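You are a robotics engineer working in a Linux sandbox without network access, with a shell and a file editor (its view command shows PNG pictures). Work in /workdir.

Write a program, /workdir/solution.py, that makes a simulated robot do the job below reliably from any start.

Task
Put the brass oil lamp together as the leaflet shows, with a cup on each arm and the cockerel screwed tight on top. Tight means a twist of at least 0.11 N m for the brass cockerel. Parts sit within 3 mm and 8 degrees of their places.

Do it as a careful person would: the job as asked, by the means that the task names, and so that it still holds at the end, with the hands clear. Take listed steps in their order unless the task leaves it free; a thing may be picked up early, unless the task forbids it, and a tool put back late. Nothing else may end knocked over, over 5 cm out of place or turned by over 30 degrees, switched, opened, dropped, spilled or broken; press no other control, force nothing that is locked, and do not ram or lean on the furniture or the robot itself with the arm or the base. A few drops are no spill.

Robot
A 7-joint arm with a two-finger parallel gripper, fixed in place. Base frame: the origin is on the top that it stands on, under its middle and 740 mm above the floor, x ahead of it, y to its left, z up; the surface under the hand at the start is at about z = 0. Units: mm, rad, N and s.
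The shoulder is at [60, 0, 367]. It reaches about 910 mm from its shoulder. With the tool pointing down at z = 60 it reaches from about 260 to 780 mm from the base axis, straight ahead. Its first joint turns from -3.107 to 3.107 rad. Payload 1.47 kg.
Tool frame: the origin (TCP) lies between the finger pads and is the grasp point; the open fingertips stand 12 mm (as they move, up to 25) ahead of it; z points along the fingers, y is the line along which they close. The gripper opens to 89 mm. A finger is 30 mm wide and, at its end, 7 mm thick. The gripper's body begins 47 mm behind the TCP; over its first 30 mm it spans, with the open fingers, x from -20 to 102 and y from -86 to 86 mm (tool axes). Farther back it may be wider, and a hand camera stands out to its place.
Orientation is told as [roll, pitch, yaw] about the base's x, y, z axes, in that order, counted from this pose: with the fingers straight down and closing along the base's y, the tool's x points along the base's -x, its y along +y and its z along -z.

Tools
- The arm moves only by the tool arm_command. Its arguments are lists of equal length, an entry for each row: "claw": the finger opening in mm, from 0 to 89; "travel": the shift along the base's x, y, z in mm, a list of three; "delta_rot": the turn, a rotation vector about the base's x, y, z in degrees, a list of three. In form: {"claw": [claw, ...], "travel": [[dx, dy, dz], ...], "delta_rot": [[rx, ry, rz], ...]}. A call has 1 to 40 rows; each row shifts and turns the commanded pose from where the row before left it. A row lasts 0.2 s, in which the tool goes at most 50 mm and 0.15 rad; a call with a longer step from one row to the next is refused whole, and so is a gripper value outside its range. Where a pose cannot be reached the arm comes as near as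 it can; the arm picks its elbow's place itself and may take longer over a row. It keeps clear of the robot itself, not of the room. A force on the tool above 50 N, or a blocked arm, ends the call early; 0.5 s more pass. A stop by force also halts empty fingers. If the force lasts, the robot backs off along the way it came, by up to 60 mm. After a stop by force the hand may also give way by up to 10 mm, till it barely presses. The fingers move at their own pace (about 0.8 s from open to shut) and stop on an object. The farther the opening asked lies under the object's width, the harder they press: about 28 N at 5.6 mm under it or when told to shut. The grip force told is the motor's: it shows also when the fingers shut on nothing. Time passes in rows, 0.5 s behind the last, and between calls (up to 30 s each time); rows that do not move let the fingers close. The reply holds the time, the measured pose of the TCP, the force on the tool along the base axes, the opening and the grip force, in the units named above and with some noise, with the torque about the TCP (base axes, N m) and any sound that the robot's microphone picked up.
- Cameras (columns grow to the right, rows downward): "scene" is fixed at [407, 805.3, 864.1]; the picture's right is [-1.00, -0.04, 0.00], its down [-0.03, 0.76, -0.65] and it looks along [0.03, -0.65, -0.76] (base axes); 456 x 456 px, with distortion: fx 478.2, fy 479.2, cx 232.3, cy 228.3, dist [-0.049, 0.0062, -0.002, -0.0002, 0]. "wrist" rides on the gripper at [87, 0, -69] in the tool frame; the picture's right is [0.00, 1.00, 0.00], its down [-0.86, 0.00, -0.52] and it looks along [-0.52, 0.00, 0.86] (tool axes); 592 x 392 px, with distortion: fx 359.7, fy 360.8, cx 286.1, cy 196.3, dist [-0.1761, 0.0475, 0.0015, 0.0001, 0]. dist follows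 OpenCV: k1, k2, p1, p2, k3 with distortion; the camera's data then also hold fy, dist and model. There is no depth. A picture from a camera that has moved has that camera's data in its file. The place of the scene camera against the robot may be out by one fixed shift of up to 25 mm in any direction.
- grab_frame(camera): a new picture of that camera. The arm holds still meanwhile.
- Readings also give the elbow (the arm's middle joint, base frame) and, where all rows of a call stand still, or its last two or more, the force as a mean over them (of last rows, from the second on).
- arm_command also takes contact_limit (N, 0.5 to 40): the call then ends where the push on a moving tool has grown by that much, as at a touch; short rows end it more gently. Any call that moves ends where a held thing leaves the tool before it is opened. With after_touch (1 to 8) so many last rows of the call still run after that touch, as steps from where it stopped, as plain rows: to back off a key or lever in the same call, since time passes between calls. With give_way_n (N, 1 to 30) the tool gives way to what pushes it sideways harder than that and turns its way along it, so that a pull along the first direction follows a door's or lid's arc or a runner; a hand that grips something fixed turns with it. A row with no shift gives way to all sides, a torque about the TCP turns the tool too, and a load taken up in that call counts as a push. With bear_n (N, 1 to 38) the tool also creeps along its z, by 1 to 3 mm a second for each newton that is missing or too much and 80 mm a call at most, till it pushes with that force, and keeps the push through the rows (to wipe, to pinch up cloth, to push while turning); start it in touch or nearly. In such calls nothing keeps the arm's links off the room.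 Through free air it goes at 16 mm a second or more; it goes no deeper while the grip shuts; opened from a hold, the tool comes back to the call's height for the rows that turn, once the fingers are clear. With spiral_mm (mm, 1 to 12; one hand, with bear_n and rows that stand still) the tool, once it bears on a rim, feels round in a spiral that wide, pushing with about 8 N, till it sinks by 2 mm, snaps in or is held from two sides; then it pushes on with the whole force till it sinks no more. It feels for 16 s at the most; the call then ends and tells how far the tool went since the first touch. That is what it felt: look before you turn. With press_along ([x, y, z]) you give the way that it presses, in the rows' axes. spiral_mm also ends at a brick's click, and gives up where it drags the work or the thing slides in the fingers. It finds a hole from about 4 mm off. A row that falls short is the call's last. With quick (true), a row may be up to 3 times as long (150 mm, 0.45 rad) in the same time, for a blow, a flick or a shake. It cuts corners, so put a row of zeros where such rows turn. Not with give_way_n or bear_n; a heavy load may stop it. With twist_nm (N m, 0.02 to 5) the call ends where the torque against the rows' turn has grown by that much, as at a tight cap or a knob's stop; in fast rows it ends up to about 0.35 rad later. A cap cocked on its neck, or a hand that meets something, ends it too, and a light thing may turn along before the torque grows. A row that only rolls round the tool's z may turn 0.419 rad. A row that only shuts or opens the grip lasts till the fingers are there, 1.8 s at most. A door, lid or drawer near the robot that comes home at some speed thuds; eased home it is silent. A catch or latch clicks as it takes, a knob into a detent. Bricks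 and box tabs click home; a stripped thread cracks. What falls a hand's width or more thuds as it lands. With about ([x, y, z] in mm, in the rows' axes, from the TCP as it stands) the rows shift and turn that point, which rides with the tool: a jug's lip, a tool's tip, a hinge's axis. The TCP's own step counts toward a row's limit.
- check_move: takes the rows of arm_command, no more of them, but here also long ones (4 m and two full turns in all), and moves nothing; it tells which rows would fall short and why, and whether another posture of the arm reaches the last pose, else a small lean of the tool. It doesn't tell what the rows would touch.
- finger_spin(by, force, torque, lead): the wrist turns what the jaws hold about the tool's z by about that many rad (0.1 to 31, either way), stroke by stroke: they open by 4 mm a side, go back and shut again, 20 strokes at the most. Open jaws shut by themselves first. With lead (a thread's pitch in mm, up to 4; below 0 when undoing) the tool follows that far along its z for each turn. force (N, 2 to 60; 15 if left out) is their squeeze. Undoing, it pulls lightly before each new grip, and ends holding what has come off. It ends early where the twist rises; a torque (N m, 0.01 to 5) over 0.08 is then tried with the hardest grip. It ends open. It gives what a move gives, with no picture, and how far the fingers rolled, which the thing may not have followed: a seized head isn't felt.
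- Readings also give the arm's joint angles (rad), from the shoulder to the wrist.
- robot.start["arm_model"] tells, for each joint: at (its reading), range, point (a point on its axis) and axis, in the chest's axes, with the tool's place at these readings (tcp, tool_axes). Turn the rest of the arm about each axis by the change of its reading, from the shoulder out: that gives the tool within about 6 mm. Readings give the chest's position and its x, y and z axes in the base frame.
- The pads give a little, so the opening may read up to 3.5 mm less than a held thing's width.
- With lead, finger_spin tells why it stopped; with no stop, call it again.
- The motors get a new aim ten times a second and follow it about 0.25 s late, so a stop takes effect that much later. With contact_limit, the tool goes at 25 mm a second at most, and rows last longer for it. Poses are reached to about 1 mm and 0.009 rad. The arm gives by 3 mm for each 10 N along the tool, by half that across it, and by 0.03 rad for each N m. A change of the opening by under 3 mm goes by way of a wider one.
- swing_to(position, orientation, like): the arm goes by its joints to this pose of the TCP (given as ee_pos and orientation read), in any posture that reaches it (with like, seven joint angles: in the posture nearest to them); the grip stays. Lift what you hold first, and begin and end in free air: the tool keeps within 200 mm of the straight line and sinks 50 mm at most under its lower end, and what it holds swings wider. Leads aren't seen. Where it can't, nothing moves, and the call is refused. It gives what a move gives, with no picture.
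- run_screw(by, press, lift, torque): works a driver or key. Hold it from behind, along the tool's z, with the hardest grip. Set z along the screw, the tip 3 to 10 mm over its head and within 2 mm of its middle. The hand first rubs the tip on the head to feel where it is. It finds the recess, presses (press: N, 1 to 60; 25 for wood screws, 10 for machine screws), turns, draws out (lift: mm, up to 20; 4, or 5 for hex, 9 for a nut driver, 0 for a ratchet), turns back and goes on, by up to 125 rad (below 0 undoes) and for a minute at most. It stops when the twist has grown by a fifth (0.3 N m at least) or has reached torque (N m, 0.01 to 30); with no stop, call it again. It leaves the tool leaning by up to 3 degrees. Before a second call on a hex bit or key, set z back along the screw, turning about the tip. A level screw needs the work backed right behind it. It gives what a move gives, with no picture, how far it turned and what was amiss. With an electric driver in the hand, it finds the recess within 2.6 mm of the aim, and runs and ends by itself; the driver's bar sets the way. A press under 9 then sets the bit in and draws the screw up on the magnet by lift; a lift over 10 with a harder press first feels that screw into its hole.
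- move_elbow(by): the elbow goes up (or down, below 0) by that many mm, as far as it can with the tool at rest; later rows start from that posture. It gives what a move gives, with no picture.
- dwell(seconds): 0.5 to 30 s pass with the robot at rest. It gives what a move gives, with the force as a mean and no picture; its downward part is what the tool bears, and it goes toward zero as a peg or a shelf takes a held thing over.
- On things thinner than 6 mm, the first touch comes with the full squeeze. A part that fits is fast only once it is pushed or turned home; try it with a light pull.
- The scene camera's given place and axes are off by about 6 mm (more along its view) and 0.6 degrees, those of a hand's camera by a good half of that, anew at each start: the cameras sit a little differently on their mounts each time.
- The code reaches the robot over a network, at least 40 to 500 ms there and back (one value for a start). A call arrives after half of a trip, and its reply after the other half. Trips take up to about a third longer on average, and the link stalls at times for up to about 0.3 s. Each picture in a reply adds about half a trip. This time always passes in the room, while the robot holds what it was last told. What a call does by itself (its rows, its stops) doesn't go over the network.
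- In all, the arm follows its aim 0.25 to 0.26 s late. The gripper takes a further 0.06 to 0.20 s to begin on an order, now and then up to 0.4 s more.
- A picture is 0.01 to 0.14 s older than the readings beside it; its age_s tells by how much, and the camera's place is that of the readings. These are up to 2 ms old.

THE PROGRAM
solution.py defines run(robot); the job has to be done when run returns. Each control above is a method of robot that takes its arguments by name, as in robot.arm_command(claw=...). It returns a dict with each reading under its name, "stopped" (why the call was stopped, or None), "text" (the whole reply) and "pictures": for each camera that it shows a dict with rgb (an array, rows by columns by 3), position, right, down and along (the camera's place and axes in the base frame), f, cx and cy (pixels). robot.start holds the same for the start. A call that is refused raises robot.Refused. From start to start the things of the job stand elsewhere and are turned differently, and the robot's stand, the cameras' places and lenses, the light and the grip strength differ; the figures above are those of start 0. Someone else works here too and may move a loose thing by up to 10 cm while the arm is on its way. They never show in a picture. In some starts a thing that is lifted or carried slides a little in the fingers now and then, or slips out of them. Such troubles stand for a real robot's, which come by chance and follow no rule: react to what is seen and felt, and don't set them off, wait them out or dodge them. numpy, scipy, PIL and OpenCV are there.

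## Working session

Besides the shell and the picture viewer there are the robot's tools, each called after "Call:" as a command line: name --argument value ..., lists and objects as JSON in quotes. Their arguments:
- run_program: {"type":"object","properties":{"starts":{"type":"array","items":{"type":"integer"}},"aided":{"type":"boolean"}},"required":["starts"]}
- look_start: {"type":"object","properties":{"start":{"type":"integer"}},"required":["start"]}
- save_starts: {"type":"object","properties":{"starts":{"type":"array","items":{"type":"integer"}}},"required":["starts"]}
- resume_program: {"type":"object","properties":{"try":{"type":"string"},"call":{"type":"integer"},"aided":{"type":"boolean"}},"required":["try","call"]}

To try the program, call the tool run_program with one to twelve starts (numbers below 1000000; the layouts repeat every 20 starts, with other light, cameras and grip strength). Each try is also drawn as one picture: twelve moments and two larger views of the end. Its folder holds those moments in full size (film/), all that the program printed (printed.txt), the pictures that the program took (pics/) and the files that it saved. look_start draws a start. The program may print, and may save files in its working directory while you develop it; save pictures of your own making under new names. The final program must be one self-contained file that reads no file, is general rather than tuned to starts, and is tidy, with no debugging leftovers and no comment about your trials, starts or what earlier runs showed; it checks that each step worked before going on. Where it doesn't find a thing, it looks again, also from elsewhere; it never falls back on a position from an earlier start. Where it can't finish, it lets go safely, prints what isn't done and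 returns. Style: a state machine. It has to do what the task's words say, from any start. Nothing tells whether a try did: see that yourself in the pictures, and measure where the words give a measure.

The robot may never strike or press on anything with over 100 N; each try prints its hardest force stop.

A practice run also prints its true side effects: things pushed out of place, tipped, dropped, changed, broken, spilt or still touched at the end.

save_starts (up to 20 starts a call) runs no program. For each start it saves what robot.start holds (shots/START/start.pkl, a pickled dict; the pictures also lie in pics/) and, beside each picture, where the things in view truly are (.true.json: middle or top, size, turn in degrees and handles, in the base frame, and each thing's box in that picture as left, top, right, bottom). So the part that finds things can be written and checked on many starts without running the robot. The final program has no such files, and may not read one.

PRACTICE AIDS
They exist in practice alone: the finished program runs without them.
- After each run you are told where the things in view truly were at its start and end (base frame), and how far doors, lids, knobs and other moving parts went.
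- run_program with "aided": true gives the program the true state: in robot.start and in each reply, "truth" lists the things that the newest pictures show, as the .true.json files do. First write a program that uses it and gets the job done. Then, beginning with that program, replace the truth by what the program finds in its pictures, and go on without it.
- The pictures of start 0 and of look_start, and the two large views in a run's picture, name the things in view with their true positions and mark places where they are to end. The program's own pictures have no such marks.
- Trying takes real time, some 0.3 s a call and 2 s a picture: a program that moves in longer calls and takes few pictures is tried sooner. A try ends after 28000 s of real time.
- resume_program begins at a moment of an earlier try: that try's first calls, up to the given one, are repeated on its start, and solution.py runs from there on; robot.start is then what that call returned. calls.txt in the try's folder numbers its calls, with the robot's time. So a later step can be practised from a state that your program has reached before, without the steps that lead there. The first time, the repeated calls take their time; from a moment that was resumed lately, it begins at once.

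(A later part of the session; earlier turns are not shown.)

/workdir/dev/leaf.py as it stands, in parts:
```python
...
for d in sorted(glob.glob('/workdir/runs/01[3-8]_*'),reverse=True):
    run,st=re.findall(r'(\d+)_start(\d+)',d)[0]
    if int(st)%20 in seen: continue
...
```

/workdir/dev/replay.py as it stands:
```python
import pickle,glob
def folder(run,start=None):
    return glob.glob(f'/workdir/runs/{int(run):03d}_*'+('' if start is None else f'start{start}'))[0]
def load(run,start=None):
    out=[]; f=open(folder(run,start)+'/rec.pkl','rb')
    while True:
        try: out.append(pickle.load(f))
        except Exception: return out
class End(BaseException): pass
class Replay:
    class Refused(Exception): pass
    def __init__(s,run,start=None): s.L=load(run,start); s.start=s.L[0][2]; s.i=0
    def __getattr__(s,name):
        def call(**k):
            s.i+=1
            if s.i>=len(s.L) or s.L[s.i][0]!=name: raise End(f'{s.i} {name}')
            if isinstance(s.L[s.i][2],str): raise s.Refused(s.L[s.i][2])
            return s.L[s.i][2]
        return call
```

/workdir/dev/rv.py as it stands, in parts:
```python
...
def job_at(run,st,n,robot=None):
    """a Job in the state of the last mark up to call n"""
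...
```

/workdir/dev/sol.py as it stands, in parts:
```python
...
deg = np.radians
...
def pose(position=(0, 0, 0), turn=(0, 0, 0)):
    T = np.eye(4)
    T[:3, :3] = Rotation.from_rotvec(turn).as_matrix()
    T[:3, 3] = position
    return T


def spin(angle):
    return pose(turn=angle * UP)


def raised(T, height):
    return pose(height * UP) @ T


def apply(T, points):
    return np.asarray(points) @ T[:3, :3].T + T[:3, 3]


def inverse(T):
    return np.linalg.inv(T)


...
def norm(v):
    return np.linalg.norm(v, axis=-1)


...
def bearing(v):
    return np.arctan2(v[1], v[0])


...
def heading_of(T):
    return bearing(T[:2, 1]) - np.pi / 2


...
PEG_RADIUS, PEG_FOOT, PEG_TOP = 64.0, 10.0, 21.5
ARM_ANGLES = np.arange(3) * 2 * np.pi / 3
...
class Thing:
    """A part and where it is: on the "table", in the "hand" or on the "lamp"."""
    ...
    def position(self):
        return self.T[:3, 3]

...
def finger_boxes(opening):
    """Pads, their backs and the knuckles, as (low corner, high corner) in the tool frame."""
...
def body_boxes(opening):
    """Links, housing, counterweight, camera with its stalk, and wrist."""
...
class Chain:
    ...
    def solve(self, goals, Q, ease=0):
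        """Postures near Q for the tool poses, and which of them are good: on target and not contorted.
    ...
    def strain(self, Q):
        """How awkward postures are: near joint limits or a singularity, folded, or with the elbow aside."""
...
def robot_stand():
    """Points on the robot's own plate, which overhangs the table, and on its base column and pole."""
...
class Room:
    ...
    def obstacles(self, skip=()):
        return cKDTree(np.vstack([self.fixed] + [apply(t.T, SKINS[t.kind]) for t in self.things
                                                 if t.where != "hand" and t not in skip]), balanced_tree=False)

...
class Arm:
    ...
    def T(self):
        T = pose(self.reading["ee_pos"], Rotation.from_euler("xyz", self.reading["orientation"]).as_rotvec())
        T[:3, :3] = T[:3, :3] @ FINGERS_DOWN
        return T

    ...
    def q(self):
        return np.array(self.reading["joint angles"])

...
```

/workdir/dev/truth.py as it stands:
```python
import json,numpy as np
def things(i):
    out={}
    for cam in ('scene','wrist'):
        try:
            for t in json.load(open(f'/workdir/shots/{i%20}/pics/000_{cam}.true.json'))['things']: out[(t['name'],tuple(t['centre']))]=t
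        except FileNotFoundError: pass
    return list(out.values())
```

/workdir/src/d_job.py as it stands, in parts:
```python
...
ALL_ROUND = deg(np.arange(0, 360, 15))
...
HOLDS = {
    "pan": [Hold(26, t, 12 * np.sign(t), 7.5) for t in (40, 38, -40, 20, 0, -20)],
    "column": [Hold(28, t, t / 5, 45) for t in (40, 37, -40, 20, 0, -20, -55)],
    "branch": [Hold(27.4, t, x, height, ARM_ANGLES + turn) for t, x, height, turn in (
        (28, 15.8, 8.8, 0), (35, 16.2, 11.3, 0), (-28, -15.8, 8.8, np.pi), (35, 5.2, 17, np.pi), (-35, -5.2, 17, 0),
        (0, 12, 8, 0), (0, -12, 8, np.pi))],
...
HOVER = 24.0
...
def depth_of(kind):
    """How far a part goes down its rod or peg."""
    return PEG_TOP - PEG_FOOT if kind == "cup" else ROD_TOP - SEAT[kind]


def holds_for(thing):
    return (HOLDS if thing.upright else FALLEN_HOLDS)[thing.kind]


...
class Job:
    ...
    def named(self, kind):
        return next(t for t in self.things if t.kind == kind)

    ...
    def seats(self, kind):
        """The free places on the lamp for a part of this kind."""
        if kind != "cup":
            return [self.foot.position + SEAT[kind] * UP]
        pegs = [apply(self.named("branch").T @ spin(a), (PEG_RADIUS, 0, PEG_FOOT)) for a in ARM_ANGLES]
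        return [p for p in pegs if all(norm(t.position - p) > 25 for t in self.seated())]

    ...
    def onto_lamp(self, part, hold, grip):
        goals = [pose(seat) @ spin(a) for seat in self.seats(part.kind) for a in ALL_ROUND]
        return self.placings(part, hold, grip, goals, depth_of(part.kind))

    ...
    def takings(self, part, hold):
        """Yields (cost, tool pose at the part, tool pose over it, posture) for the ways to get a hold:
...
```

```bash
cd /workdir && echo == 49; awk '/MEASURE cockerel/{c++} c>=1 && c<=2' runs/019_start49/log.txt | cut -c1-150 | head -40; echo == 50;  tac runs/019_start50/log.txt | awk '/PICK cup/{c++} c<=15' | tac | grep -v guess | cut -c1-170 | head -64
```

```text
== 49
[139] MEASURE cockerel 281.7
[143] [0.76] [ 49.22 239.62  -0.18] 0.1 -0.20611062668897182
[143] PICK cockerel 294.3
[147]   sees cockerel [0.75] [142.] [ 1.54 -0.1   0.72] 1.5
[147] [ 49.34 239.65  -0.01] (29.6, -45) heading [-236.  -45.] True [ 0.39  0.81  1.62  2.28 -0.64  1.87 -2.78]
[149] None [ 0.06  0.7  87.27]
[150]   sees cockerel [0.83] [217.] [ 0.75 -0.46  0.71] 0.9
[152] SEARCH cockerel 317.3
[163]   guess cockerel [ 49.56 239.64   0.13] 0.0 0.69 [0.69] [347.]
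[163]   guess cockerel [ 48.5  240.51   0.25] 0.0 0.67 [0.56] [341.]
[163] CHOOSE cockerel 335.5
[163] MEASURE cockerel 335.5
[168] [0.76] [ 49.3  239.54  -0.01] 0.1 -0.037685198335800696
[168] PICK cockerel 355.7
[172]   sees cockerel [0.85] [143.] [ 1.05 -0.16  0.32] 1.1
[172] [ 49.51 239.55   0.1 ] (29.6, -45) heading [-237.  -45.] True [ 0.39  0.81  1.62  2.28 -0.64  1.87 -2.77]
[174] None [-0.46 -0.32 87.47]
[175]   sees cockerel [0.84] [219.] [ 0.63 -0.3   1.09] 0.7
[177] SEARCH cockerel 378.0
[188]   guess cockerel [ 49.57 239.38  -0.04] 0.0 0.68 [0.7] [346.]
[188]   guess cockerel [ 48.49 240.31   0.28] 0.0 0.67 [0.56] [341.]
[188] CHOOSE cockerel 395.6
== 50
[515]   sees cup [0.99] [216.] [ 0.24 -0.   -0.42] 0.5
[515] [442.78 215.85  -0.63] (46, 15) heading [-150.   15.] False [ 0.51  0.5   0.01  2.09 -0.01  0.81  0.  ]
[517] None [-1.26  0.1   0.56]
[518]   sees cup [0.86] [269.] [-0.36 -0.44 -1.18] 0.7
[519] width 45.6 27.5 [0.2, 1.0, 0.6] [0.04, 0.03, 0.03]
[522] in hand 45.6 [-0. -0. -0.] [-0.  0. -0.] 0.74
[522] PUT_DOWN cup 1046.1
[524] in hand 45.6 [-0. -0. -0.] [-0.  0. -0.] 0.75
[529] CHOOSE cup 1059.6
[529] MEASURE cup 1059.6
[533] [0.91] [442.55 215.76  -0.57] 0.0 -0.572817926110318
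[533] PICK cup 1065.7
[535]   sees cup [0.89] [204.] [-0.09 -0.18 -0.6 ] 0.2
[535] [442.51 215.72  -0.56] (46, 0) heading [-72.  -0.] False [ 0.46  0.37  0.05  2.36 -0.05  0.42 -1.33]
[537] None [ 0.49 -0.92 -0.04]
[538]   sees cup [0.93] [284.] [-0.16  0.21  0.22] 0.1
[539] width 43.9 27.6 [1.0, -0.1, 0.0] [0.01, 0.03, 0.02]
[542] in hand 43.9 [ 0.  0. -0.] [-0.  0.  0.] 0.72
[542] PUT_DOWN cup 1084.5
[544] in hand 43.9 [ 0.  0. -0.] [-0.  0.  0.] 0.72
[549] CHOOSE cup 1098.5
[549] MEASURE cup 1098.5
[553] [0.93] [443.51 196.92  -0.49] 0.0 -0.49011380066227556
[553] PICK cup 1104.5
[555]   sees cup [0.99] [215.] [ 0.23  0.06 -0.24] 0.3
[555] [443.53 196.9   -0.49] (46, 15) heading [-149.   15.] False [ 0.49  0.48 -0.01  2.12 -0.01  0.8  -0.05]
[557] None [-0.99  0.71 -0.04]
[558]   sees cup [0.95] [273.] [ 0.12 -0.05 -0.6 ] 0.5
[559] width 45.6 27.7 [0.1, -0.4, 0.1] [0.04, 0.01, -0.01]
[562] in hand 45.6 [-0. -0. -0.] [ 0. -0. -0.] 0.7
[562] PUT_DOWN cup 1121.8
[564] in hand 45.6 [-0. -0. -0.] [ 0. -0. -0.] 0.71
[569] CHOOSE cup 1134.9
[569] MEASURE cup 1134.9
[573] [0.95] [444.39 196.69  -0.39] 0.0 -0.39649147177344346
[573] PICK cup 1140.8
[575]   sees cup [0.93] [206.] [-0.27 -0.2  -0.34] 0.3
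[575] [444.32 196.61  -0.4 ] (46, 0) heading [-74.  -0.] False [ 0.46  0.35  0.01  2.38  0.    0.41 -1.37]
[577] None [ 0.38 -0.21  0.06]
[578]   sees cup [0.96] [284.] [-0.09  0.05 -0.15] 0.2
[579] width 43.9 27.6 [-0.4, 0.2, -0.1] [0.03, 0.01, 0.03]
[582] in hand 43.9 [-0.  0.  0.] [-0. -0.  0.] 0.72
[582] PUT_DOWN cup 1158.9
[584] in hand 43.9 [-0.  0.  0.] [-0. -0.  0.] 0.73
[589] CHOOSE cup 1173.0
[589] MEASURE cup 1173.0
[593] [0.92] [443.15 197.7   -0.44] 0.0 -0.44449215507524253
[593] PICK cup 1179.2
[595]   sees cup [0.98] [216.] [ 0.1   0.33 -0.42] 0.5
[595] [443.17 197.83  -0.46] (46, 15) heading [-149.   15.] False [ 0.48  0.48  0.    2.12 -0.02  0.8  -0.04]
[597] None [-0.2   0.94  0.46]
[598]   sees cup [0.91] [273.] [0.47 0.01 0.03] 0.3
[599] width 45.7 28.0 [0.6, -0.8, -0.4] [0.0, -0.03, 0.0]
[602] in hand 45.7 [0. 0. 0.] [-0. -0. -0.] 0.72
[602] PUT_DOWN cup 1196.8
[604] in hand 45.7 [0. 0. 0.] [-0. -0. -0.] 0.69
[609] CHOOSE cup 1209.9
[609] MEASURE cup 1209.9
[613] [0.94] [444.49 197.75  -0.27] 0.0 -0.2727586338213228
[613] PICK cup 1215.9
[615]   sees cup [0.95] [209.] [ 0.12  0.02 -0.16] 0.2
[615] [444.51 197.79  -0.28] (46, 0) heading [-226.   -0.] False [ 0.48  0.36 -0.    2.39  0.    0.4   1.27]
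[617] None [ 0.39 -0.39  0.06]
[618]   sees cup [0.9] [281.] [-0.66  0.6  -1.49] 0.4
```

```bash
cd /workdir && awk '/VERIFY bead/{c=1} c' runs/019_start58/log.txt | grep -v guess | cut -c1-150 | awk '/SCREW/{s=1} /screwed/{s=0} !s' | head -150 | grep -vE "sees|CHOOSE|None|\] (branch|lamp) "
```

```text
[209] VERIFY bead 476.1
[213] bead [0.87] [  0.35   0.07 153.91] [-0.17 -0.17  3.72]
[213] MEASURE cockerel 483.4
[217] [0.75] [312.02 -18.     0.18] 0.1 0.16005256498411083
[217] PICK cockerel 494.0
[219] [311.92 -17.98   0.25] (10, 20) heading [-101.   20.] True [ 0.1  -0.15  0.02  2.9  -0.61  0.59 -0.71]
[223] width 10.2 28.3 [-0.1, 0.0, -0.7] [0.03, 0.01, -0.01]
[226] in hand 10.2 [-0. -0.  0.] [-0.  0.  0.] 0.58
[226] CARRY cockerel 506.9
[228] over [ 591.56 -188.66  199.  ] 10.2 -60.0 [-0.26  0.19 -0.01  2.02 -0.37  0.71 -2.11]
[229] in hand 10.2 [-4.08 -0.4  -5.92] [-0.5  3.2 -0.9] 0.36
[229] LOWER cockerel 514.7
[234] TROUBLE the cockerel does not go to its seat
[234] RECOVER cockerel 525.7
[236] in hand 10.2 [-1.67 -0.2  -3.1 ] [-0.3  5.2 -2.9] 0.36
[236] PUT_DOWN cockerel 527.8
[239] in hand 10.2 [-3.32 -0.21 -5.64] [-0.2  3.2 -0.5] 0.4
[244] VERIFY cockerel 546.2
[248] MEASURE cockerel 553.7
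[252] [0.72] [ 452.79 -103.9     0.16] 0.1 0.12350872320364142
[252] PICK cockerel 562.4
[254] [ 452.79 -103.96    0.15] (10, 0) heading [-134.   -0.] True [-0.31  0.19  0.04  2.48 -0.02  0.47 -1.05]
[258] width 9.9 28.3 [-0.5, -0.2, -0.9] [0.0, 0.0, 0.04]
[261] in hand 9.9 [0. 0. 0.] [-0. -0.  0.] 0.66
[261] CARRY cockerel 576.3
[263] over [ 591.4 -188.6  199. ] 9.9 -135.0 [-0.35  0.35  0.01  1.72 -0.01  1.07 -1.12]
[264] in hand 9.9 [0. 0. 0.] [-0. -0.  0.] 0.55
[264] LOWER cockerel 582.6
[267]   stopped in row 7:  [0.07 0.14 3.79] [-0.1, -0.7, -1.6]
[268]   stopped in row 3:  [0.47 0.24 3.99] [1.2, 0.9, -1.3]
[269] in hand 9.9 [0. 0. 0.] [-0. -0.  0.] 0.56
[270]   nudge [0.57 0.34 3.89] [-2.6, 0.7, 3.6] chest axes: [[1.0, 0.0, 0.0001], [0.0, 1.0, 0.0], [-0.0001, 0.0, 1.0]]
[271]   stopped in row 3:  [0.47 0.44 3.69] [0.2, 0.6, -2.5]
[272] in hand 9.9 [0. 0. 0.] [-0. -0.  0.] 0.56
[273]   nudge [-0.43  0.64 -1.41] [1.3, -0.8, -2.9] stopped in row 8: it sank and bears again, or is held from two sides; the commanded pose is now th
[273] RELEASE cockerel 606.2
[276] VERIFY cockerel 612.1
[282] cockerel [0.84] [ -0.1    0.44 198.12] [ 0.09 -0.63  0.13]
[348] screwed True [0. 0. 0.]
[350] VERIFY cockerel 819.8
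[356] cockerel [0.85] [  0.24   0.22 190.6 ] [-0.02 -0.31 -0.74]
[356] MEASURE cup 829.1
[361] [0.94] [ 731.16 -311.32    0.04] 0.0 0.03503261110035171
[361] PICK cup 840.1
[364] [ 731.05 -311.26   -0.12] (46, 15) heading [14. 15.] True [-0.45  1.13 -0.05  1.03  0.3   0.8   2.25]
[368] width 45.6 28.1 [0.5, -0.7, 0.8] [-0.01, 0.01, -0.04]
[371] in hand 45.3 [-0.18 -0.05 -0.05] [ 0.1 -0.6  0. ] 0.49
[371] CARRY cup 854.9
[373] over [ 624.29 -243.75  138.36] 45.3 -255.0 [-0.49  0.76  0.02  1.25  0.17  1.3   0.77]
[374] in hand 45.3 [-0.04 -0.01 -0.36] [ 0.1 -0.3  0. ] 0.47
[374] LOWER cup 861.1
[376]   stopped in row 8:  [ 0.53 -0.79  8.42] [-0.2, 0.1, -1.6]
[378]   stopped in row 7:  [ 0.53  0.21 -0.38] [0.1, -0.2, 0.7]
[378] RELEASE cup 871.1
[381] VERIFY cup 875.8
[385] cup [0.96] [ 32.16 -55.23 137.65] [-0.03  0.15 -0.22]
[385] MEASURE cup 880.8
[392] [0.92] [ 734.79 -191.46   -0.27] 0.0 -0.279375310583696
[392] PICK cup 896.7
[395] [ 734.91 -191.35   -0.44] (46, 15) heading [-80.  15.] True [-0.2   1.05 -0.03  1.16 -0.29  0.86 -1.77]
[399] width 45.5 27.5 [0.9, 0.1, 0.9] [0.01, 0.02, 0.04]
[402] in hand 45.5 [0. 0. 0.] [-0. -0.  0.] 0.58
[402] CARRY cup 910.7
[404] over [ 624.13 -132.97  138.28] 34.4 -120.0 [-0.13  0.56 -0.01  1.61 -0.28  1.09 -1.04]
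[405] in hand 34.4 [ -1.57   6.81 -15.76] [-12.5  -3.6  -0.1] 0.2
[405] LOWER cup 916.3
[406] SLIPPED [ 625.5 -130.6  212. ] stopped in row 1: the held thing left the tool; the commande
[406] RELEASE cup 919.7
[409] VERIFY cup 924.6
[415] cup [0.86] [ 31.47  56.3  138.1 ] [-0.59  1.08  5.87]
[415] MEASURE cup 933.8
[419] [0.94] [ 436.02 -237.13   -0.18] 0.0 -0.1882353054746874
[419] PICK cup 942.3
[421] [ 435.97 -237.16   -0.16] (46, 15) heading [-268.   15.] True [-0.6   0.46 -0.04  2.16  0.34  0.71  0.62]
[425] width 45.5 27.7 [-0.4, -0.1, -0.1] [-0.04, -0.03, 0.01]
[428] in hand 45.5 [-0.  0.  0.] [ 0. -0. -0.] 0.7
[428] CARRY cup 954.8
[430] over [ 528.65 -188.93  137.49] 45.5 30.0 [-0.42  0.19 -0.03  2.21  0.39  0.62  1.87]
[431] in hand 45.5 [-0.  0.  0.] [ 0. -0. -0.] 0.58
[431] LOWER cup 960.9
[435]   stopped in row 5:  [-0.08  0.44  0.46] [-0.9, 0.8, 0.1]
[435] RELEASE cup 970.4
[438] VERIFY cup 975.1
[443] cup [0.96] [-63.74   0.3  137.92] [ 0.48  0.1  -6.99]
[443] INSPECT cup 984.1
[449] cockerel [0.78] [ -0.26   0.15 190.  ] [-0.36 -0.46  1.73]
[449] cup [0.96] [ 32.38 -55.17 137.86] [ 0.15 -0.39 -1.36]
[449] cup [0.88] [-63.63  -0.06 137.65] [-0.13 -0.37  5.44]
[449] cup [0.95] [ 31.97  55.1  137.84] [-1.44  0.01  9.66]
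```

```bash
cd /workdir/dev && export OMP_NUM_THREADS=1 OPENBLAS_NUM_THREADS=1 && cat > /tmp/t.py <<'EOF'
import sys; sys.path.insert(0,'/workdir/dev')
from rv import *
L=load(19,49)
for i in (146,148,149,151,152): print(i,L[i][0],str(L[i][1])[:150],'\n', L[i][2]['text'] if isinstance(L[i][2],dict) else L[i][2])
j=job_at(19,49,143)
print(j.part.position, np.degrees(bearing(j.part.T[:2,0])), j.arm.chain.shoulder)
for h in holds_for(j.part): print(h.width,h.tilt,[(round(c,1),np.degrees(heading_of(e)).round(),(o-e)[:3,3].round(),q.round(2)) for c,e,o,q in itertools.islice(j.takings(j.part,h),2)])
print([(t.kind,t.position.round()) for t in j.things])
EOF
python3 /tmp/t.py; grep -E "heading" ../runs/012_start9/log.txt | cut -c1-150
```

```text
146 swing_to {'position': [43.85131483011075, 247.68738340481403, 244.23432021993895], 'orientation': [0.0, 0.7853981633974483, 2.1574708832021354], 'like': [0.387 
 clock: 306.0
ee_pos: [42.9, 247.6, 244.3]
orientation: [0.004, 0.784, 2.163]
ft_force: [-0.2, 0.0, -0.4]
ft_torque: [-0.03, -0.02, 0.02]
width: 88.8
grip_force: 0.1
joint angles: [0.389, 0.813, 1.621, 2.279, -0.644, 1.873, -2.779]
elbow: [235.0, 128.6, 569.1]
chest position: [-0.2, 0.1, 367.2]
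chest axes: [[1.0, 0.0001, 0.0], [-0.0001, 1.0, 0.0], [0.0, 0.0, 1.0]]
148 arm_command {'claw': [49.6], 'travel': [[0.0, 0.0, 0.0]], 'delta_rot': [[0.0, 0.0, 0.0]]} 
 clock: 307.6
ee_pos: [43.9, 248.4, 244.4]
orientation: [0.002, 0.787, 2.159]
ft_force: [-0.3, -0.7, 0.8]
mean force: [0.0, 0.04, -0.18]
ft_torque: [0.01, 0.01, 0.0]
width: 49.7
grip_force: 0.0
joint angles: [0.391, 0.812, 1.618, 2.276, -0.644, 1.874, -2.78]
elbow: [235.0, 128.6, 569.1]
joints allow a turn about the tool's z of: [6.283, -1.047]
chest position: [-0.2, 0.1, 367.2]
chest axes: [[1.0, 0.0, 0.0], [0.0, 1.0, 0.0], [0.0, 0.0, 1.0]]
149 arm_command {'claw': [49.6, 49.6, 49.6, 49.6, 49.6, 49.6, 49.6, 49.6, 49.6, 49.6, 49.6, 49.6, 49.6, 49.6, 49.6, 49.6, 49.6, 49.6, 49.6, 49.6, 49.6, 49.6, 49.6, 49 
 clock: 313.5
ee_pos: [44.0, 248.4, 117.0]
orientation: [0.002, 0.787, 2.159]
ft_force: [0.2, 0.5, -0.9]
ft_torque: [0.05, -0.03, 0.0]
width: 49.7
grip_force: 0.0
joint angles: [0.611, 0.96, 1.237, 2.309, -0.88, 1.646, -2.697]
elbow: [237.3, 183.7, 524.1]
out of reach, approached as far as the arm can: row 24 (row 24: the arm would meet the robot's body; short by 4.0 mm and 0.0 rad)
joints allow a turn about the tool's z of: [0.0, -0.175]
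chest position: [-0.2, 0.1, 367.2]
chest axes: [[1.0, 0.0, 0.0], [0.0, 1.0, 0.0], [0.0, 0.0, 1.0]]
151 arm_command {'claw': [49.6], 'travel': [[0.0, 0.0, 0.0]], 'delta_rot': [[0.0, 0.0, 0.0]]} 
 clock: 314.5
ee_pos: [44.2, 248.3, 116.9]
orientation: [0.002, 0.787, 2.159]
ft_force: [0.0, -0.1, 0.0]
mean force: [0.01, -0.11, -0.12]
ft_torque: [0.0, 0.01, 0.03]
width: 49.7
grip_force: 0.1
joint angles: [0.609, 0.96, 1.237, 2.311, -0.881, 1.646, -2.697]
elbow: [235.4, 184.0, 519.2]
joints allow a turn about the tool's z of: [0.0, -0.175]
chest position: [-0.2, 0.1, 367.2]
chest axes: [[1.0, 0.0, 0.0], [0.0, 1.0, 0.0], [0.0, 0.0, 1.0]]
152 arm_command {'claw': [49.6, 49.6, 49.6, 49.6, 49.6, 49.6, 49.6, 49.6, 49.6, 49.6, 49.6], 'travel': [[-0.03169865180811371, -0.055692417744180295, 11.5758472927217 
 clock: 317.3
ee_pos: [43.5, 246.5, 245.0]
orientation: [0.002, 0.785, 2.159]
ft_force: [-0.8, -0.4, 0.0]
ft_torque: [-0.01, 0.02, 0.04]
width: 50.3
grip_force: 0.0
joint angles: [0.386, 0.805, 1.625, 2.283, -0.639, 1.869, -2.782]
elbow: [231.9, 126.7, 573.7]
joints allow a turn about the tool's z of: [6.283, -1.047]
chest position: [-0.2, 0.1, 367.2]
chest axes: [[1.0, 0.0, 0.0], [0.0, 1.0, 0.0], [0.0, 0.0, 1.0]]
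[ 49.22 239.62   0.  ] -38.386023970155435 [ 59.8   0.1 367.2]
10 0 []
10 20 []
10 -20 []
10 35 []
10 -40 []
10 -55 [(np.float64(2.3), np.float64(-218.0), array([  0.,   0., 159.]), array([ 0.7 ,  1.06,  1.49,  2.23, -0.85,  2.11, -2.74])), (np.float64(2.5), np.float64(-218.0), array([-81.,  64.,  72.]), array([ 1.12,  1.26,  1.24,  1.85, -0.98,  2.07, -2.72]))]
29.6 0 []
29.6 25 []
29.6 -25 []
29.6 -45 [(np.float64(1.9), np.float64(-236.0), array([  0.,   0., 214.]), array([ 0.39,  0.8 ,  1.62,  2.28, -0.64,  1.87, -2.79])), (np.float64(2.0), np.float64(-236.0), array([  0.,   0., 214.]), array([ 0.38,  0.78,  1.61,  2.28, -0.63,  1.85, -2.8 ]))]
[('column', array([276., 365.,  62.])), ('pan', array([276., 365.,  40.])), ('foot', array([276., 365.,   0.])), ('cup', array([213., 545.,   0.])), ('cup', array([161., 711.,   0.])), ('cup', array([389., 323.,   0.])), ('cockerel', array([ 49., 240.,   0.])), ('bead', array([276., 365., 154.])), ('branch', array([277., 365., 128.]))]
[27] [339.42 599.09  -0.05] (26, 40) heading -229.0 True [0.92 0.94 0.05 1.48 0.96 0.81 1.09]
[58] [392.64 239.68   0.31] (28, 40) heading -82.0 True [ 0.86  0.52  0.03  2.02 -0.54  1.19 -0.46]
[90] [ 76.68 380.11  -0.08] (27.4, 35) heading -113.0 True [ 1.44  0.58 -0.    2.    0.17  1.16  0.15]
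[119] [ 88.92 511.61  -0.21] (32, 15) heading -19.0 True [ 1.57  0.58  0.04  1.96 -0.4   0.74 -0.89]
[148] [ 50.16 239.03   0.16] (29.6, -45) heading -231.0 True [ 0.92  1.07  1.2   1.98 -0.88  1.79 -2.73]
[241] [161.34 711.65  -0.3 ] (46, 15) heading -217.0 True [ 1.38  1.11 -0.03  1.04  0.34  0.91  1.82]
[267] [213.47 544.67  -0.19] (46, 15) heading -191.0 True [1.2  0.7  0.02 1.77 0.36 0.75 1.13]
[293] [389.15 322.68  -0.42] (46, 15) heading -219.0 True [0.67 0.45 0.02 2.21 0.46 0.58 0.98]
```

View /workdir/runs/019_start49/film.png

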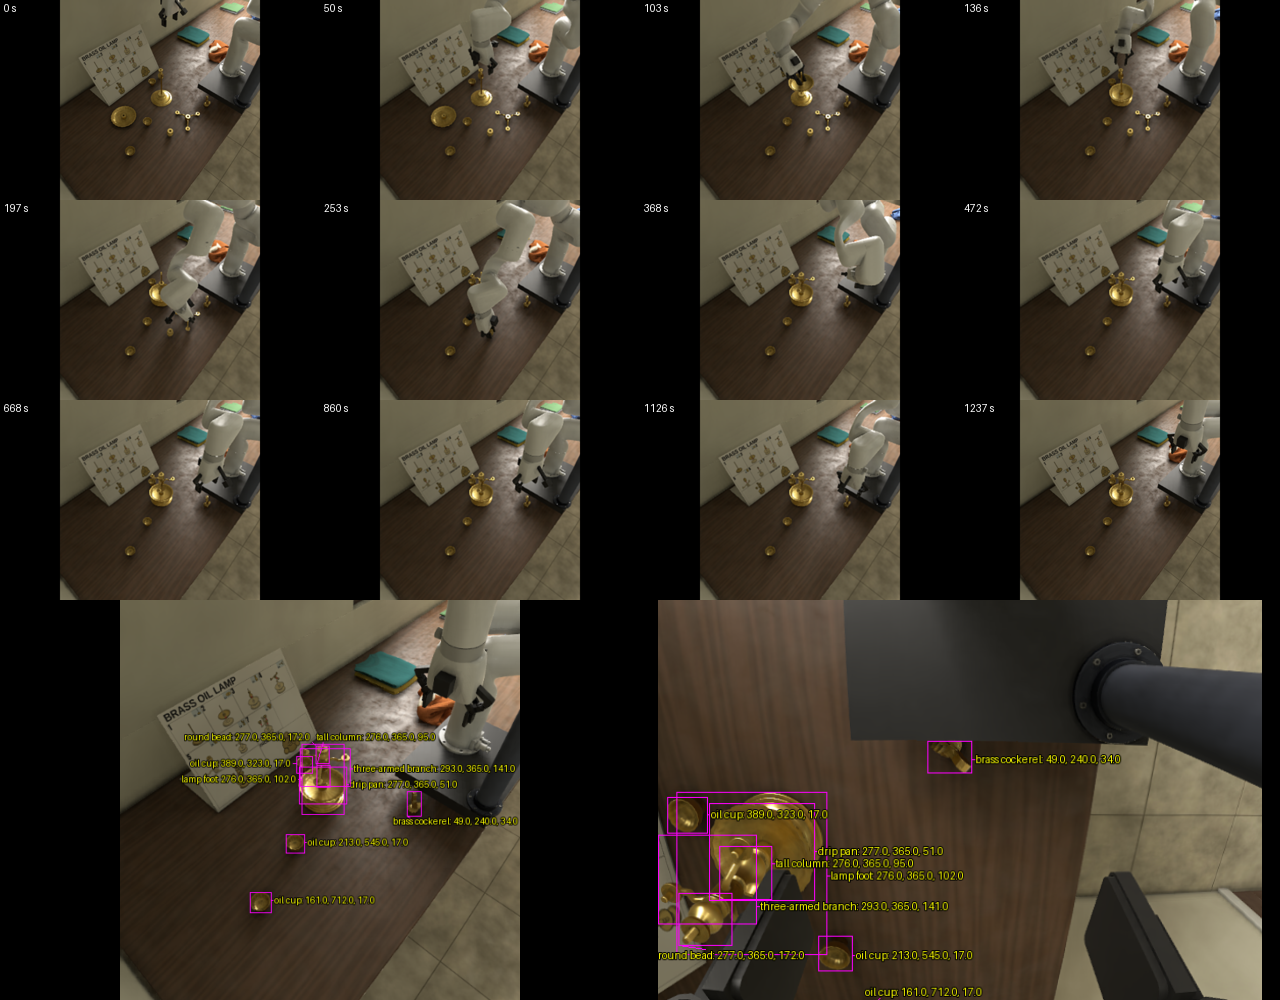

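```bash
cd /workdir/dev && export OMP_NUM_THREADS=1 OPENBLAS_NUM_THREADS=1 && cat > /tmp/t.py <<'EOF'
import sys; sys.path.insert(0,'/workdir/dev')
from rv import *
import glob,re
j=job_at(19,49,149); A=j.arm
P=robot_stand()
def gaps(T,op):
    boxes=np.vstack([finger_boxes(op),body_boxes(op)]); loc=apply(inverse(T),P)
    return norm((np.abs(loc[:,None]-boxes.mean(1))-np.ptp(boxes,axis=1)/2).clip(0)).min(0).round()
for dz in (0,-10,-20,-40,-60,-87): print(dz,gaps(raised(A.T,dz),49.6))
L=load(12,9)
for i in range(145,156):
    r=L[i][2]
    if isinstance(r,dict) and 'ee_pos' in r:
        A.reading=r; print(i,L[i][0],r['ee_pos'],r['width'],gaps(A.T,r['width']))
print('short rows in all runs')
for d in sorted(glob.glob('/workdir/runs/01[3-9]_*')):
    run,st=re.findall(r'(\d+)_start(\d+)',d)[0]; c=Counter()
    for i,(n,k,r) in enumerate(load(run,st)):
        t=r if isinstance(r,str) else r.get('text','')
        for l in t.splitlines():
            if 'short by' in l: c[re.sub(r'[\d.]+','',l.split('(')[1])[:60]]+=1; first=i
        if isinstance(r,str): c['REF '+re.sub(r'[\d.]+','',r)[:70]]+=1
    if c: print(run,st,dict(c))
EOF
python3 /tmp/t.py
```

```text
0 [ 11.  13.  40.  37.  48.  72.  93.  53.  67.  83. 114. 116. 116. 124.  98.]
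-10 [  5.   8.  33.  35.  46.  67.  88.  46.  60.  83. 109. 109. 116. 119.  98.]
-20 [  8.  10.  27.  36.  47.  64.  84.  39.  54.  83. 106. 100. 111. 111.  98.]
-40 [  5.   8.  19.  35.  46.  61.  78.  27.  41.  79. 101.  81.  92.  98.  99.]
-60 [ 15.  17.  20.  40.  50.  61.  78.  25.  30.  66. 100.  63.  75.  85.  98.]
-87 [ 32.  34.  26.  56.  64.  63.  77.  25.  29.  52. 100.  42.  54.  68.  98.]
145 swing_to [52.3, 233.8, 137.5] 88.8 [ 45.  55.  82.  44.  55.  69.  91. 103.  78.  71.  56. 140. 151. 138.  54.]
146 swing_to [186.2, 418.8, 251.0] 88.8 [296. 305. 320. 219. 218. 237. 246. 333. 264. 273. 316. 302. 308. 316. 277.]
147 swing_to [-17.7, 321.6, 127.1] 88.8 [ 75.  77.  81. 133. 144. 164. 182.  81.  98. 113. 164. 116. 117. 133. 145.]
149 arm_command [-17.5, 321.5, 127.1] 50.2 [ 79.  81.  93. 114. 125. 145. 163.  88.  98. 113. 164. 115. 116. 133. 145.]
150 arm_command [43.4, 245.9, 28.7] 49.5 [29. 30. 21. 57. 66. 63. 75. 16. 21. 43. 91. 38. 50. 64. 87.]
152 arm_command [43.6, 246.2, 28.8] 29.6 [34. 36. 26. 52. 61. 57. 68. 20. 22. 43. 91. 39. 50. 64. 87.]
154 arm_command [-16.6, 321.6, 128.3] 29.6 [ 84.  86. 101. 107. 117. 137. 156.  93.  99. 113. 164. 116. 117. 133. 145.]
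short rows in all runs
013 11 {'REF it found no way there; nothing moved': 4}
013 6 {'REF it found no way there; nothing moved': 1}
013 7 {'REF it found no way there; nothing moved': 103}
013 8 {'REF it found no way there; nothing moved': 2}
014 13 {'REF it found no way there; nothing moved': 6}
015 14 {'REF it found no way there; nothing moved': 9}
016 14 {'REF it found no way there; nothing moved': 1}
017 30 {'REF it found no way there; nothing moved': 2}
018 14 {'REF it found no way there; nothing moved': 3}
018 15 {'REF it found no way there; nothing moved': 3}
019 49 {"row : the arm would meet the robot's body; short by  mm and ": 15}
```

```bash
cd /workdir/dev && export OMP_NUM_THREADS=1 OPENBLAS_NUM_THREADS=1 && cat > /tmp/t2.py <<'EOF'
import sys; sys.path.insert(0,'/workdir/dev')
from rv import *
j=job_at(19,50,533); A=j.arm; part=j.part
print(j.seats('cup'), j.foot.position)
for h in HOLDS['cup']:
    grip=h.grips[0]
    goals=np.array([pose(seat)@spin(a) for seat in j.seats('cup') for a in ALL_ROUND])
    ends=goals@inverse(grip); out=[]
    for e in ends:
        over=raised(e,depth_of('cup')+HOVER)
        seeds=np.array([[-a,-0.1,a,2.1,0,1.0,r] for a in (0,.9,-.9) for r in (-2,0,2)]); seeds[:,0]+=bearing(e[:3,3]-200*e[:3,2]-A.chain.shoulder)
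        Q,good=A.chain.solve(np.tile(e,(9,1,1)),seeds,ease=30)
        if not good.any(): out.append('  -  '); continue
        Q=Q[good]; s=A.chain.strain(Q); q=Q[s.argmin()]
        g=next(j.room.gaps([q],h.opening,j.room.obstacles([part])))
        Q2,_=A.chain.solve(over[None],q[None]); g2=next(j.room.gaps(Q2,h.opening,j.room.obstacles(),(part,grip)))
        out.append('%d/%d/%d'%(s.min(),g,g2))
    print(h.tilt,' '.join(out))
EOF
python3 /tmp/t2.py
```

```text
[array([221.17,  52.71, 137.32])] [285.25  51.91   0.  ]
15   -     -     -     -     -     -     -     -   2/-77/-83 2/-82/-83 1/-7/-7 1/-7/-5 1/-7/-4 1/-7/-5 1/-7/-7 1/-7/-7 1/-7/-7 2/-7/-21 2/-14/-31   -     -     -     -     -  
0   -     -     -     -     -     -     -     -     -     -     -     -     -     -     -     -     -     -     -     -     -     -     -     -  
30   -     -     -     -     -     -     -   2/-55/-82 1/-7/-7 0/-7/-7 0/-7/-7 0/-7/-7 0/-7/-7 0/-7/-7 0/-7/-7 0/-7/-7 0/-7/-7 0/-7/-6 0/-5/-2 1/0/2   -     -     -     -  
-15 1/-7/-20 1/-69/-74 1/-43/-44 1/-7/-7 1/-7/-7 2/-7/-7   -     -     -     -     -     -     -     -     -     -     -     -     -     -     -   2/-43/-65 1/-7/-7 1/-7/-5
-30 0/-7/-7 0/-7/-7 0/-17/-45 0/-7/-7 0/-7/-7 0/-7/-6 1/-5/-2 1/0/2   -     -     -     -     -     -     -     -     -     -     -   2/-23/-42 1/-7/-7 0/-7/-7 0/-7/-7 0/-7/-7
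40   -     -     -     -     -     -     -   1/-2/-4 0/-7/-7 0/-7/-7 0/-7/-7 0/-7/-7 0/-7/-7 0/-7/-7 0/-7/-7 0/-7/-7 0/-7/-7 0/-6/-2 0/-2/0 0/0/3 1/4/8   -     -     -  
-45 0/-7/-7 0/-7/-7 0/-7/-14 0/-25/-45 0/-35/-48 0/-2/-2 0/-1/0 0/0/4 1/4/9   -     -     -     -     -     -     -     -     -   2/-17/-16 1/-2/-3 0/-7/-7 0/-7/-7 0/-7/-7 0/-7/-7
-55 0/-7/-7 0/-7/-7 0/-7/-7 0/-7/-7 0/-5/-4 0/-83/-74 0/-81/-76 0/-52/-54 0/7/11 2/-2/-2   -     -     -     -     -     -     -     -   1/-1/0 0/-2/0 0/-18/-29 0/-16/-26 1/-7/-7 0/-7/-7
```

```bash
cd /workdir/dev && export OMP_NUM_THREADS=1 OPENBLAS_NUM_THREADS=1 && cat > /tmp/t3.py <<'EOF'
import sys,json,glob; sys.path.insert(0,'/workdir/dev')
from rv import *
import time
j=job_at(19,50,533); A=j.arm; part=j.part
j.room.fixed=robot_stand(); j.room.fence=None
base=[t for t in j.things if t.kind!='cup']; rel=[inverse(j.foot.T)@t.T for t in base]
for b in eval(sys.argv[1]):
  for d in eval(sys.argv[2]):
    c=A.chain.shoulder*[1,1,0]+apply(spin(deg(b)),(d,0,0)); row=[]
    for a in (0,15,30,45,60,90,120,180):
        ang=deg(b+180+a)
        for t in base: t.T=pose(c*[1,1,0]+[0,0,t.position[2]])@spin(ang+(0 if t.kind=='branch' else 0.7))
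        pegs=[apply(j.named('branch').T@spin(x),(PEG_RADIUS,0,PEG_FOOT)) for x in ARM_ANGLES]
        j.things[:]=base+[part]+[Thing('cup',pose(p),'lamp') for p in pegs[1:]]
        row.append(sum(next(j.onto_lamp(part,h,h.grips[0]),None) is not None for h in HOLDS['cup']))
    print(b,d,row,flush=True)
EOF
(python3 /tmp/t3.py '[0]' '[170,190,210,230,250,280,560,620,680,740]' > /tmp/a.txt & python3 /tmp/t3.py '[60,-70]' '[210,240,270,300]' > /tmp/b.txt; wait); cat /tmp/a.txt /tmp/b.txt; python3 - <<'EOF'
import json,glob,numpy as np,re
out=[]
for s in range(20):
    d={}
    for f in glob.glob(f'/workdir/shots/{s}/pics/*.true.json'):
        J=json.load(open(f)); J=J if isinstance(J,list) else J.get('things',J)
        for t in J:
            if 'foot' in t['name']: d=t
    if d: p=np.array(d['middle']); out.append((s,int(np.hypot(p[0]-60,p[1]))))
print(out)
EOF
```

```text
0 170 [0, 0, 0, 2, 5, 7, 7, 6]
0 190 [0, 0, 0, 2, 4, 7, 7, 7]
0 210 [0, 0, 0, 2, 6, 7, 7, 7]
0 230 [0, 0, 2, 4, 7, 7, 7, 7]
0 250 [0, 0, 2, 5, 7, 7, 7, 7]
0 280 [0, 1, 2, 7, 7, 7, 7, 7]
0 560 [7, 7, 7, 7, 7, 7, 7, 2]
0 620 [7, 7, 7, 7, 7, 7, 7, 0]
0 680 [7, 7, 7, 7, 7, 6, 2, 0]
0 740 [7, 7, 7, 7, 7, 6, 0, 0]
60 210 [0, 0, 0, 3, 7, 7, 7, 7]
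60 240 [0, 0, 2, 5, 7, 7, 7, 7]
60 270 [0, 0, 2, 7, 7, 7, 7, 7]
60 300 [0, 1, 5, 7, 7, 7, 7, 7]
-70 210 [0, 0, 0, 5, 5, 7, 7, 7]
-70 240 [0, 0, 1, 5, 7, 7, 7, 7]
-70 270 [0, 0, 3, 7, 7, 7, 7, 7]
-70 300 [0, 0, 5, 7, 7, 7, 7, 7]Traceback (most recent call last):
  File "<stdin>", line 9, in <module>
KeyError: 'middle'
```

```bash
cd /workdir/dev && cat plan.py; python3 - <<'EOF'
import json,glob
print(json.dumps(json.load(open(glob.glob('/workdir/shots/0/pics/*scene*.true.json')[0])))[:400])
EOF
```

```text
# offline planning test over layouts, optionally with parts shifted at random
import sys,time,pickle,os
from rv import *
from fake import Fake
from truth import things as truth
sol.dbg=lambda *a:None
def leaflet_of(i,foot):
    f=f'/workdir/dev/leaf_{i%20}.pkl'
    if os.path.exists(f): return pickle.load(open(f,'rb'))
    for t in truth(i):
        if t['name']=='leaflet':
            for a in (0,90,180,270):
                T=pose((*t['centre'][:2],0))@spin(deg(t['yaw']+a))
                y=apply(inverse(T),foot)[1]
                if y<0 and a in ((0,180) if t['size'][0]>400 else (90,270)): return T@pose((0,-LEAFLET_DEPTH/2,0))
def make(i):
    R=Fake(i); j=Job(R)
    for t in truth(i):
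        k=t['name'].split()[-1]
        if k!='leaflet': j.add(Thing(k,pose((*t['centre'][:2],0))@spin(deg(t['yaw']+90*(k=='branch')))))
    j.room.leaflet=leaflet_of(i,j.foot.position)
    if j.room.leaflet is not None: j.room.furnish(np.zeros((0,3)))
    j.look=lambda:None; j.homes=[t.position.copy() for t in j.things]
    j.rise(400)
    return j
def step(j,part,info=''):
    arm=j.arm; what='look'
    try:
        j.look_round(part.middle,170+1.5*part.radius,(5,-10,20,-25,35))
        what='pick'
        hold,end,serves=arm.travel(j.pickings(part)); h=arm.T; grip=inverse(end)@part.T
        info+=('' if part.upright else f'L{np.degrees(lean(part.T)):.0f}:')+f"{hold.tilt:.0f}"+('s' if norm((h-end)[:2,3])>5 else '')+('' if hold.width==HOLDS[part.kind][0].width else f'w{hold.width:.0f}')
        arm.grip(hold.width); part.where='hand'; arm.load=(part,grip); what='place'
        seat=arm.travel((j.onto_lamp if serves else j.onto_table)(part,hold,grip)); part.T=seat; part.where='lamp' if serves else 'table'; arm.load=None; arm.grip(89)
        if not serves:
            if not part.upright:
                z=part.T[:3,2]; part.T=pose(part.position)@spin(bearing(z)+np.pi/2)@pose(turn=(*RESTS[part.kind][0],0)); part.settle()
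            return info+('>>' if j.early else '>')
        what='verify'
        j.look_round(j.foot.position+120*UP,260,(30,20,10,-5))
        if part.kind=='cockerel':
            what='screw'; paths=[(raised(end,75),end) for end in part.T@inverse(NUT_HOLD.grips)]
            ways=sorted(arm.postures(paths,[0,0],66,[part]),key=lambda way:abs(way[2][6]+0.7))
            arm.travel((k,paths[k][0],q) for _,k,q in ways); info+=f'({arm.q[6]:.1f})'
        return info
    except Trouble as e:
        info+=f'FAIL-{what}{part.position[:2].round()}'
        part.T=pose(j.seats(part.kind)[0]) if part.where!='lamp' else part.T; part.where='lamp'; arm.load=None; arm.grip(89)
        return info
_route=Arm.route; NR=[0]
def route(self,goal):
    w=_route(self,goal); NR[0]+=w is None; return w
Arm.route=route
def jiggle(j,seed):
    """every part is shifted by up to 100 mm to a free place on the table"""
    rng=np.random.default_rng(seed); L=j.room.leaflet
    for t in [j.foot]+j.loose():
        for _ in range(100):
            a=rng.uniform(0,6.28); T=pose(t.position+rng.uniform(30,100)*np.array([np.cos(a),np.sin(a),0]))@spin(rng.uniform(0,6.28)); p=T[:3,3]
            if all(norm(p-o.position)>o.radius+t.radius+20 for o in j.things if o is not t) and (420 if t is j.foot else 190)<norm(p)<(650 if t is j.foot else 880) and norm(((np.abs(p[:2]-(2,38))-(133,168))).clip(0))>(15 if t.kind=='cup' else t.radius+10) and (L is None or apply(inverse(L),p)[1]<-t.radius-15):
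                t.T=T; break
    j.homes=[t.position.copy() for t in j.things]
    if L is not None: j.room.furnish(np.zeros((0,3)))
if __name__=='__main__':
    for i in eval(sys.argv[1]):
        j=make(i%20); NR[0]=0; out=[]; t0=time.time(); j.tight=True
        if i>=20: jiggle(j,i)
        j.eye.calibrated=True
        if len(sys.argv)>2:
            rng=np.random.default_rng(i)
            for t in j.loose():
                if t.kind in RESTS: t.T=pose(t.position)@spin(rng.uniform(0,6.28))@pose(turn=(*rng.choice(RESTS[t.kind]),0)); m=t.middle-t.position; t.T=pose(-m)@t.T; t.settle()
        while j.choose() is State.MEASURE and len(out)<24:
            part=j.part; out.append(part.kind[:3]+' '+step(j,part))
        print(i,'L' if j.room.leaflet is not None else '-',' | '.join(out),f'{time.time()-t0:.0f}s noroute {NR[0]}',flush=True)
{"time_s": 0.0, "things": [{"name": "lamp foot", "centre": [400.0, 88.0, 102.0], "size": [124.0, 124.0, 205.0], "yaw": 104.0, "tilt": 0, "foot_top_z": [0.0, 205.0], "box": [233, 170, 286, 258]}, {"name": "drip pan", "centre": [523.0, 231.0, 11.0], "size": [134.0, 134.0, 22.0], "yaw": 47.0, "tilt": 0, "foot_top_z": [0.0, 22.0], "box": [169, 255, 232, 308]}, {"name": "tall column", "centre": [601.0,
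```

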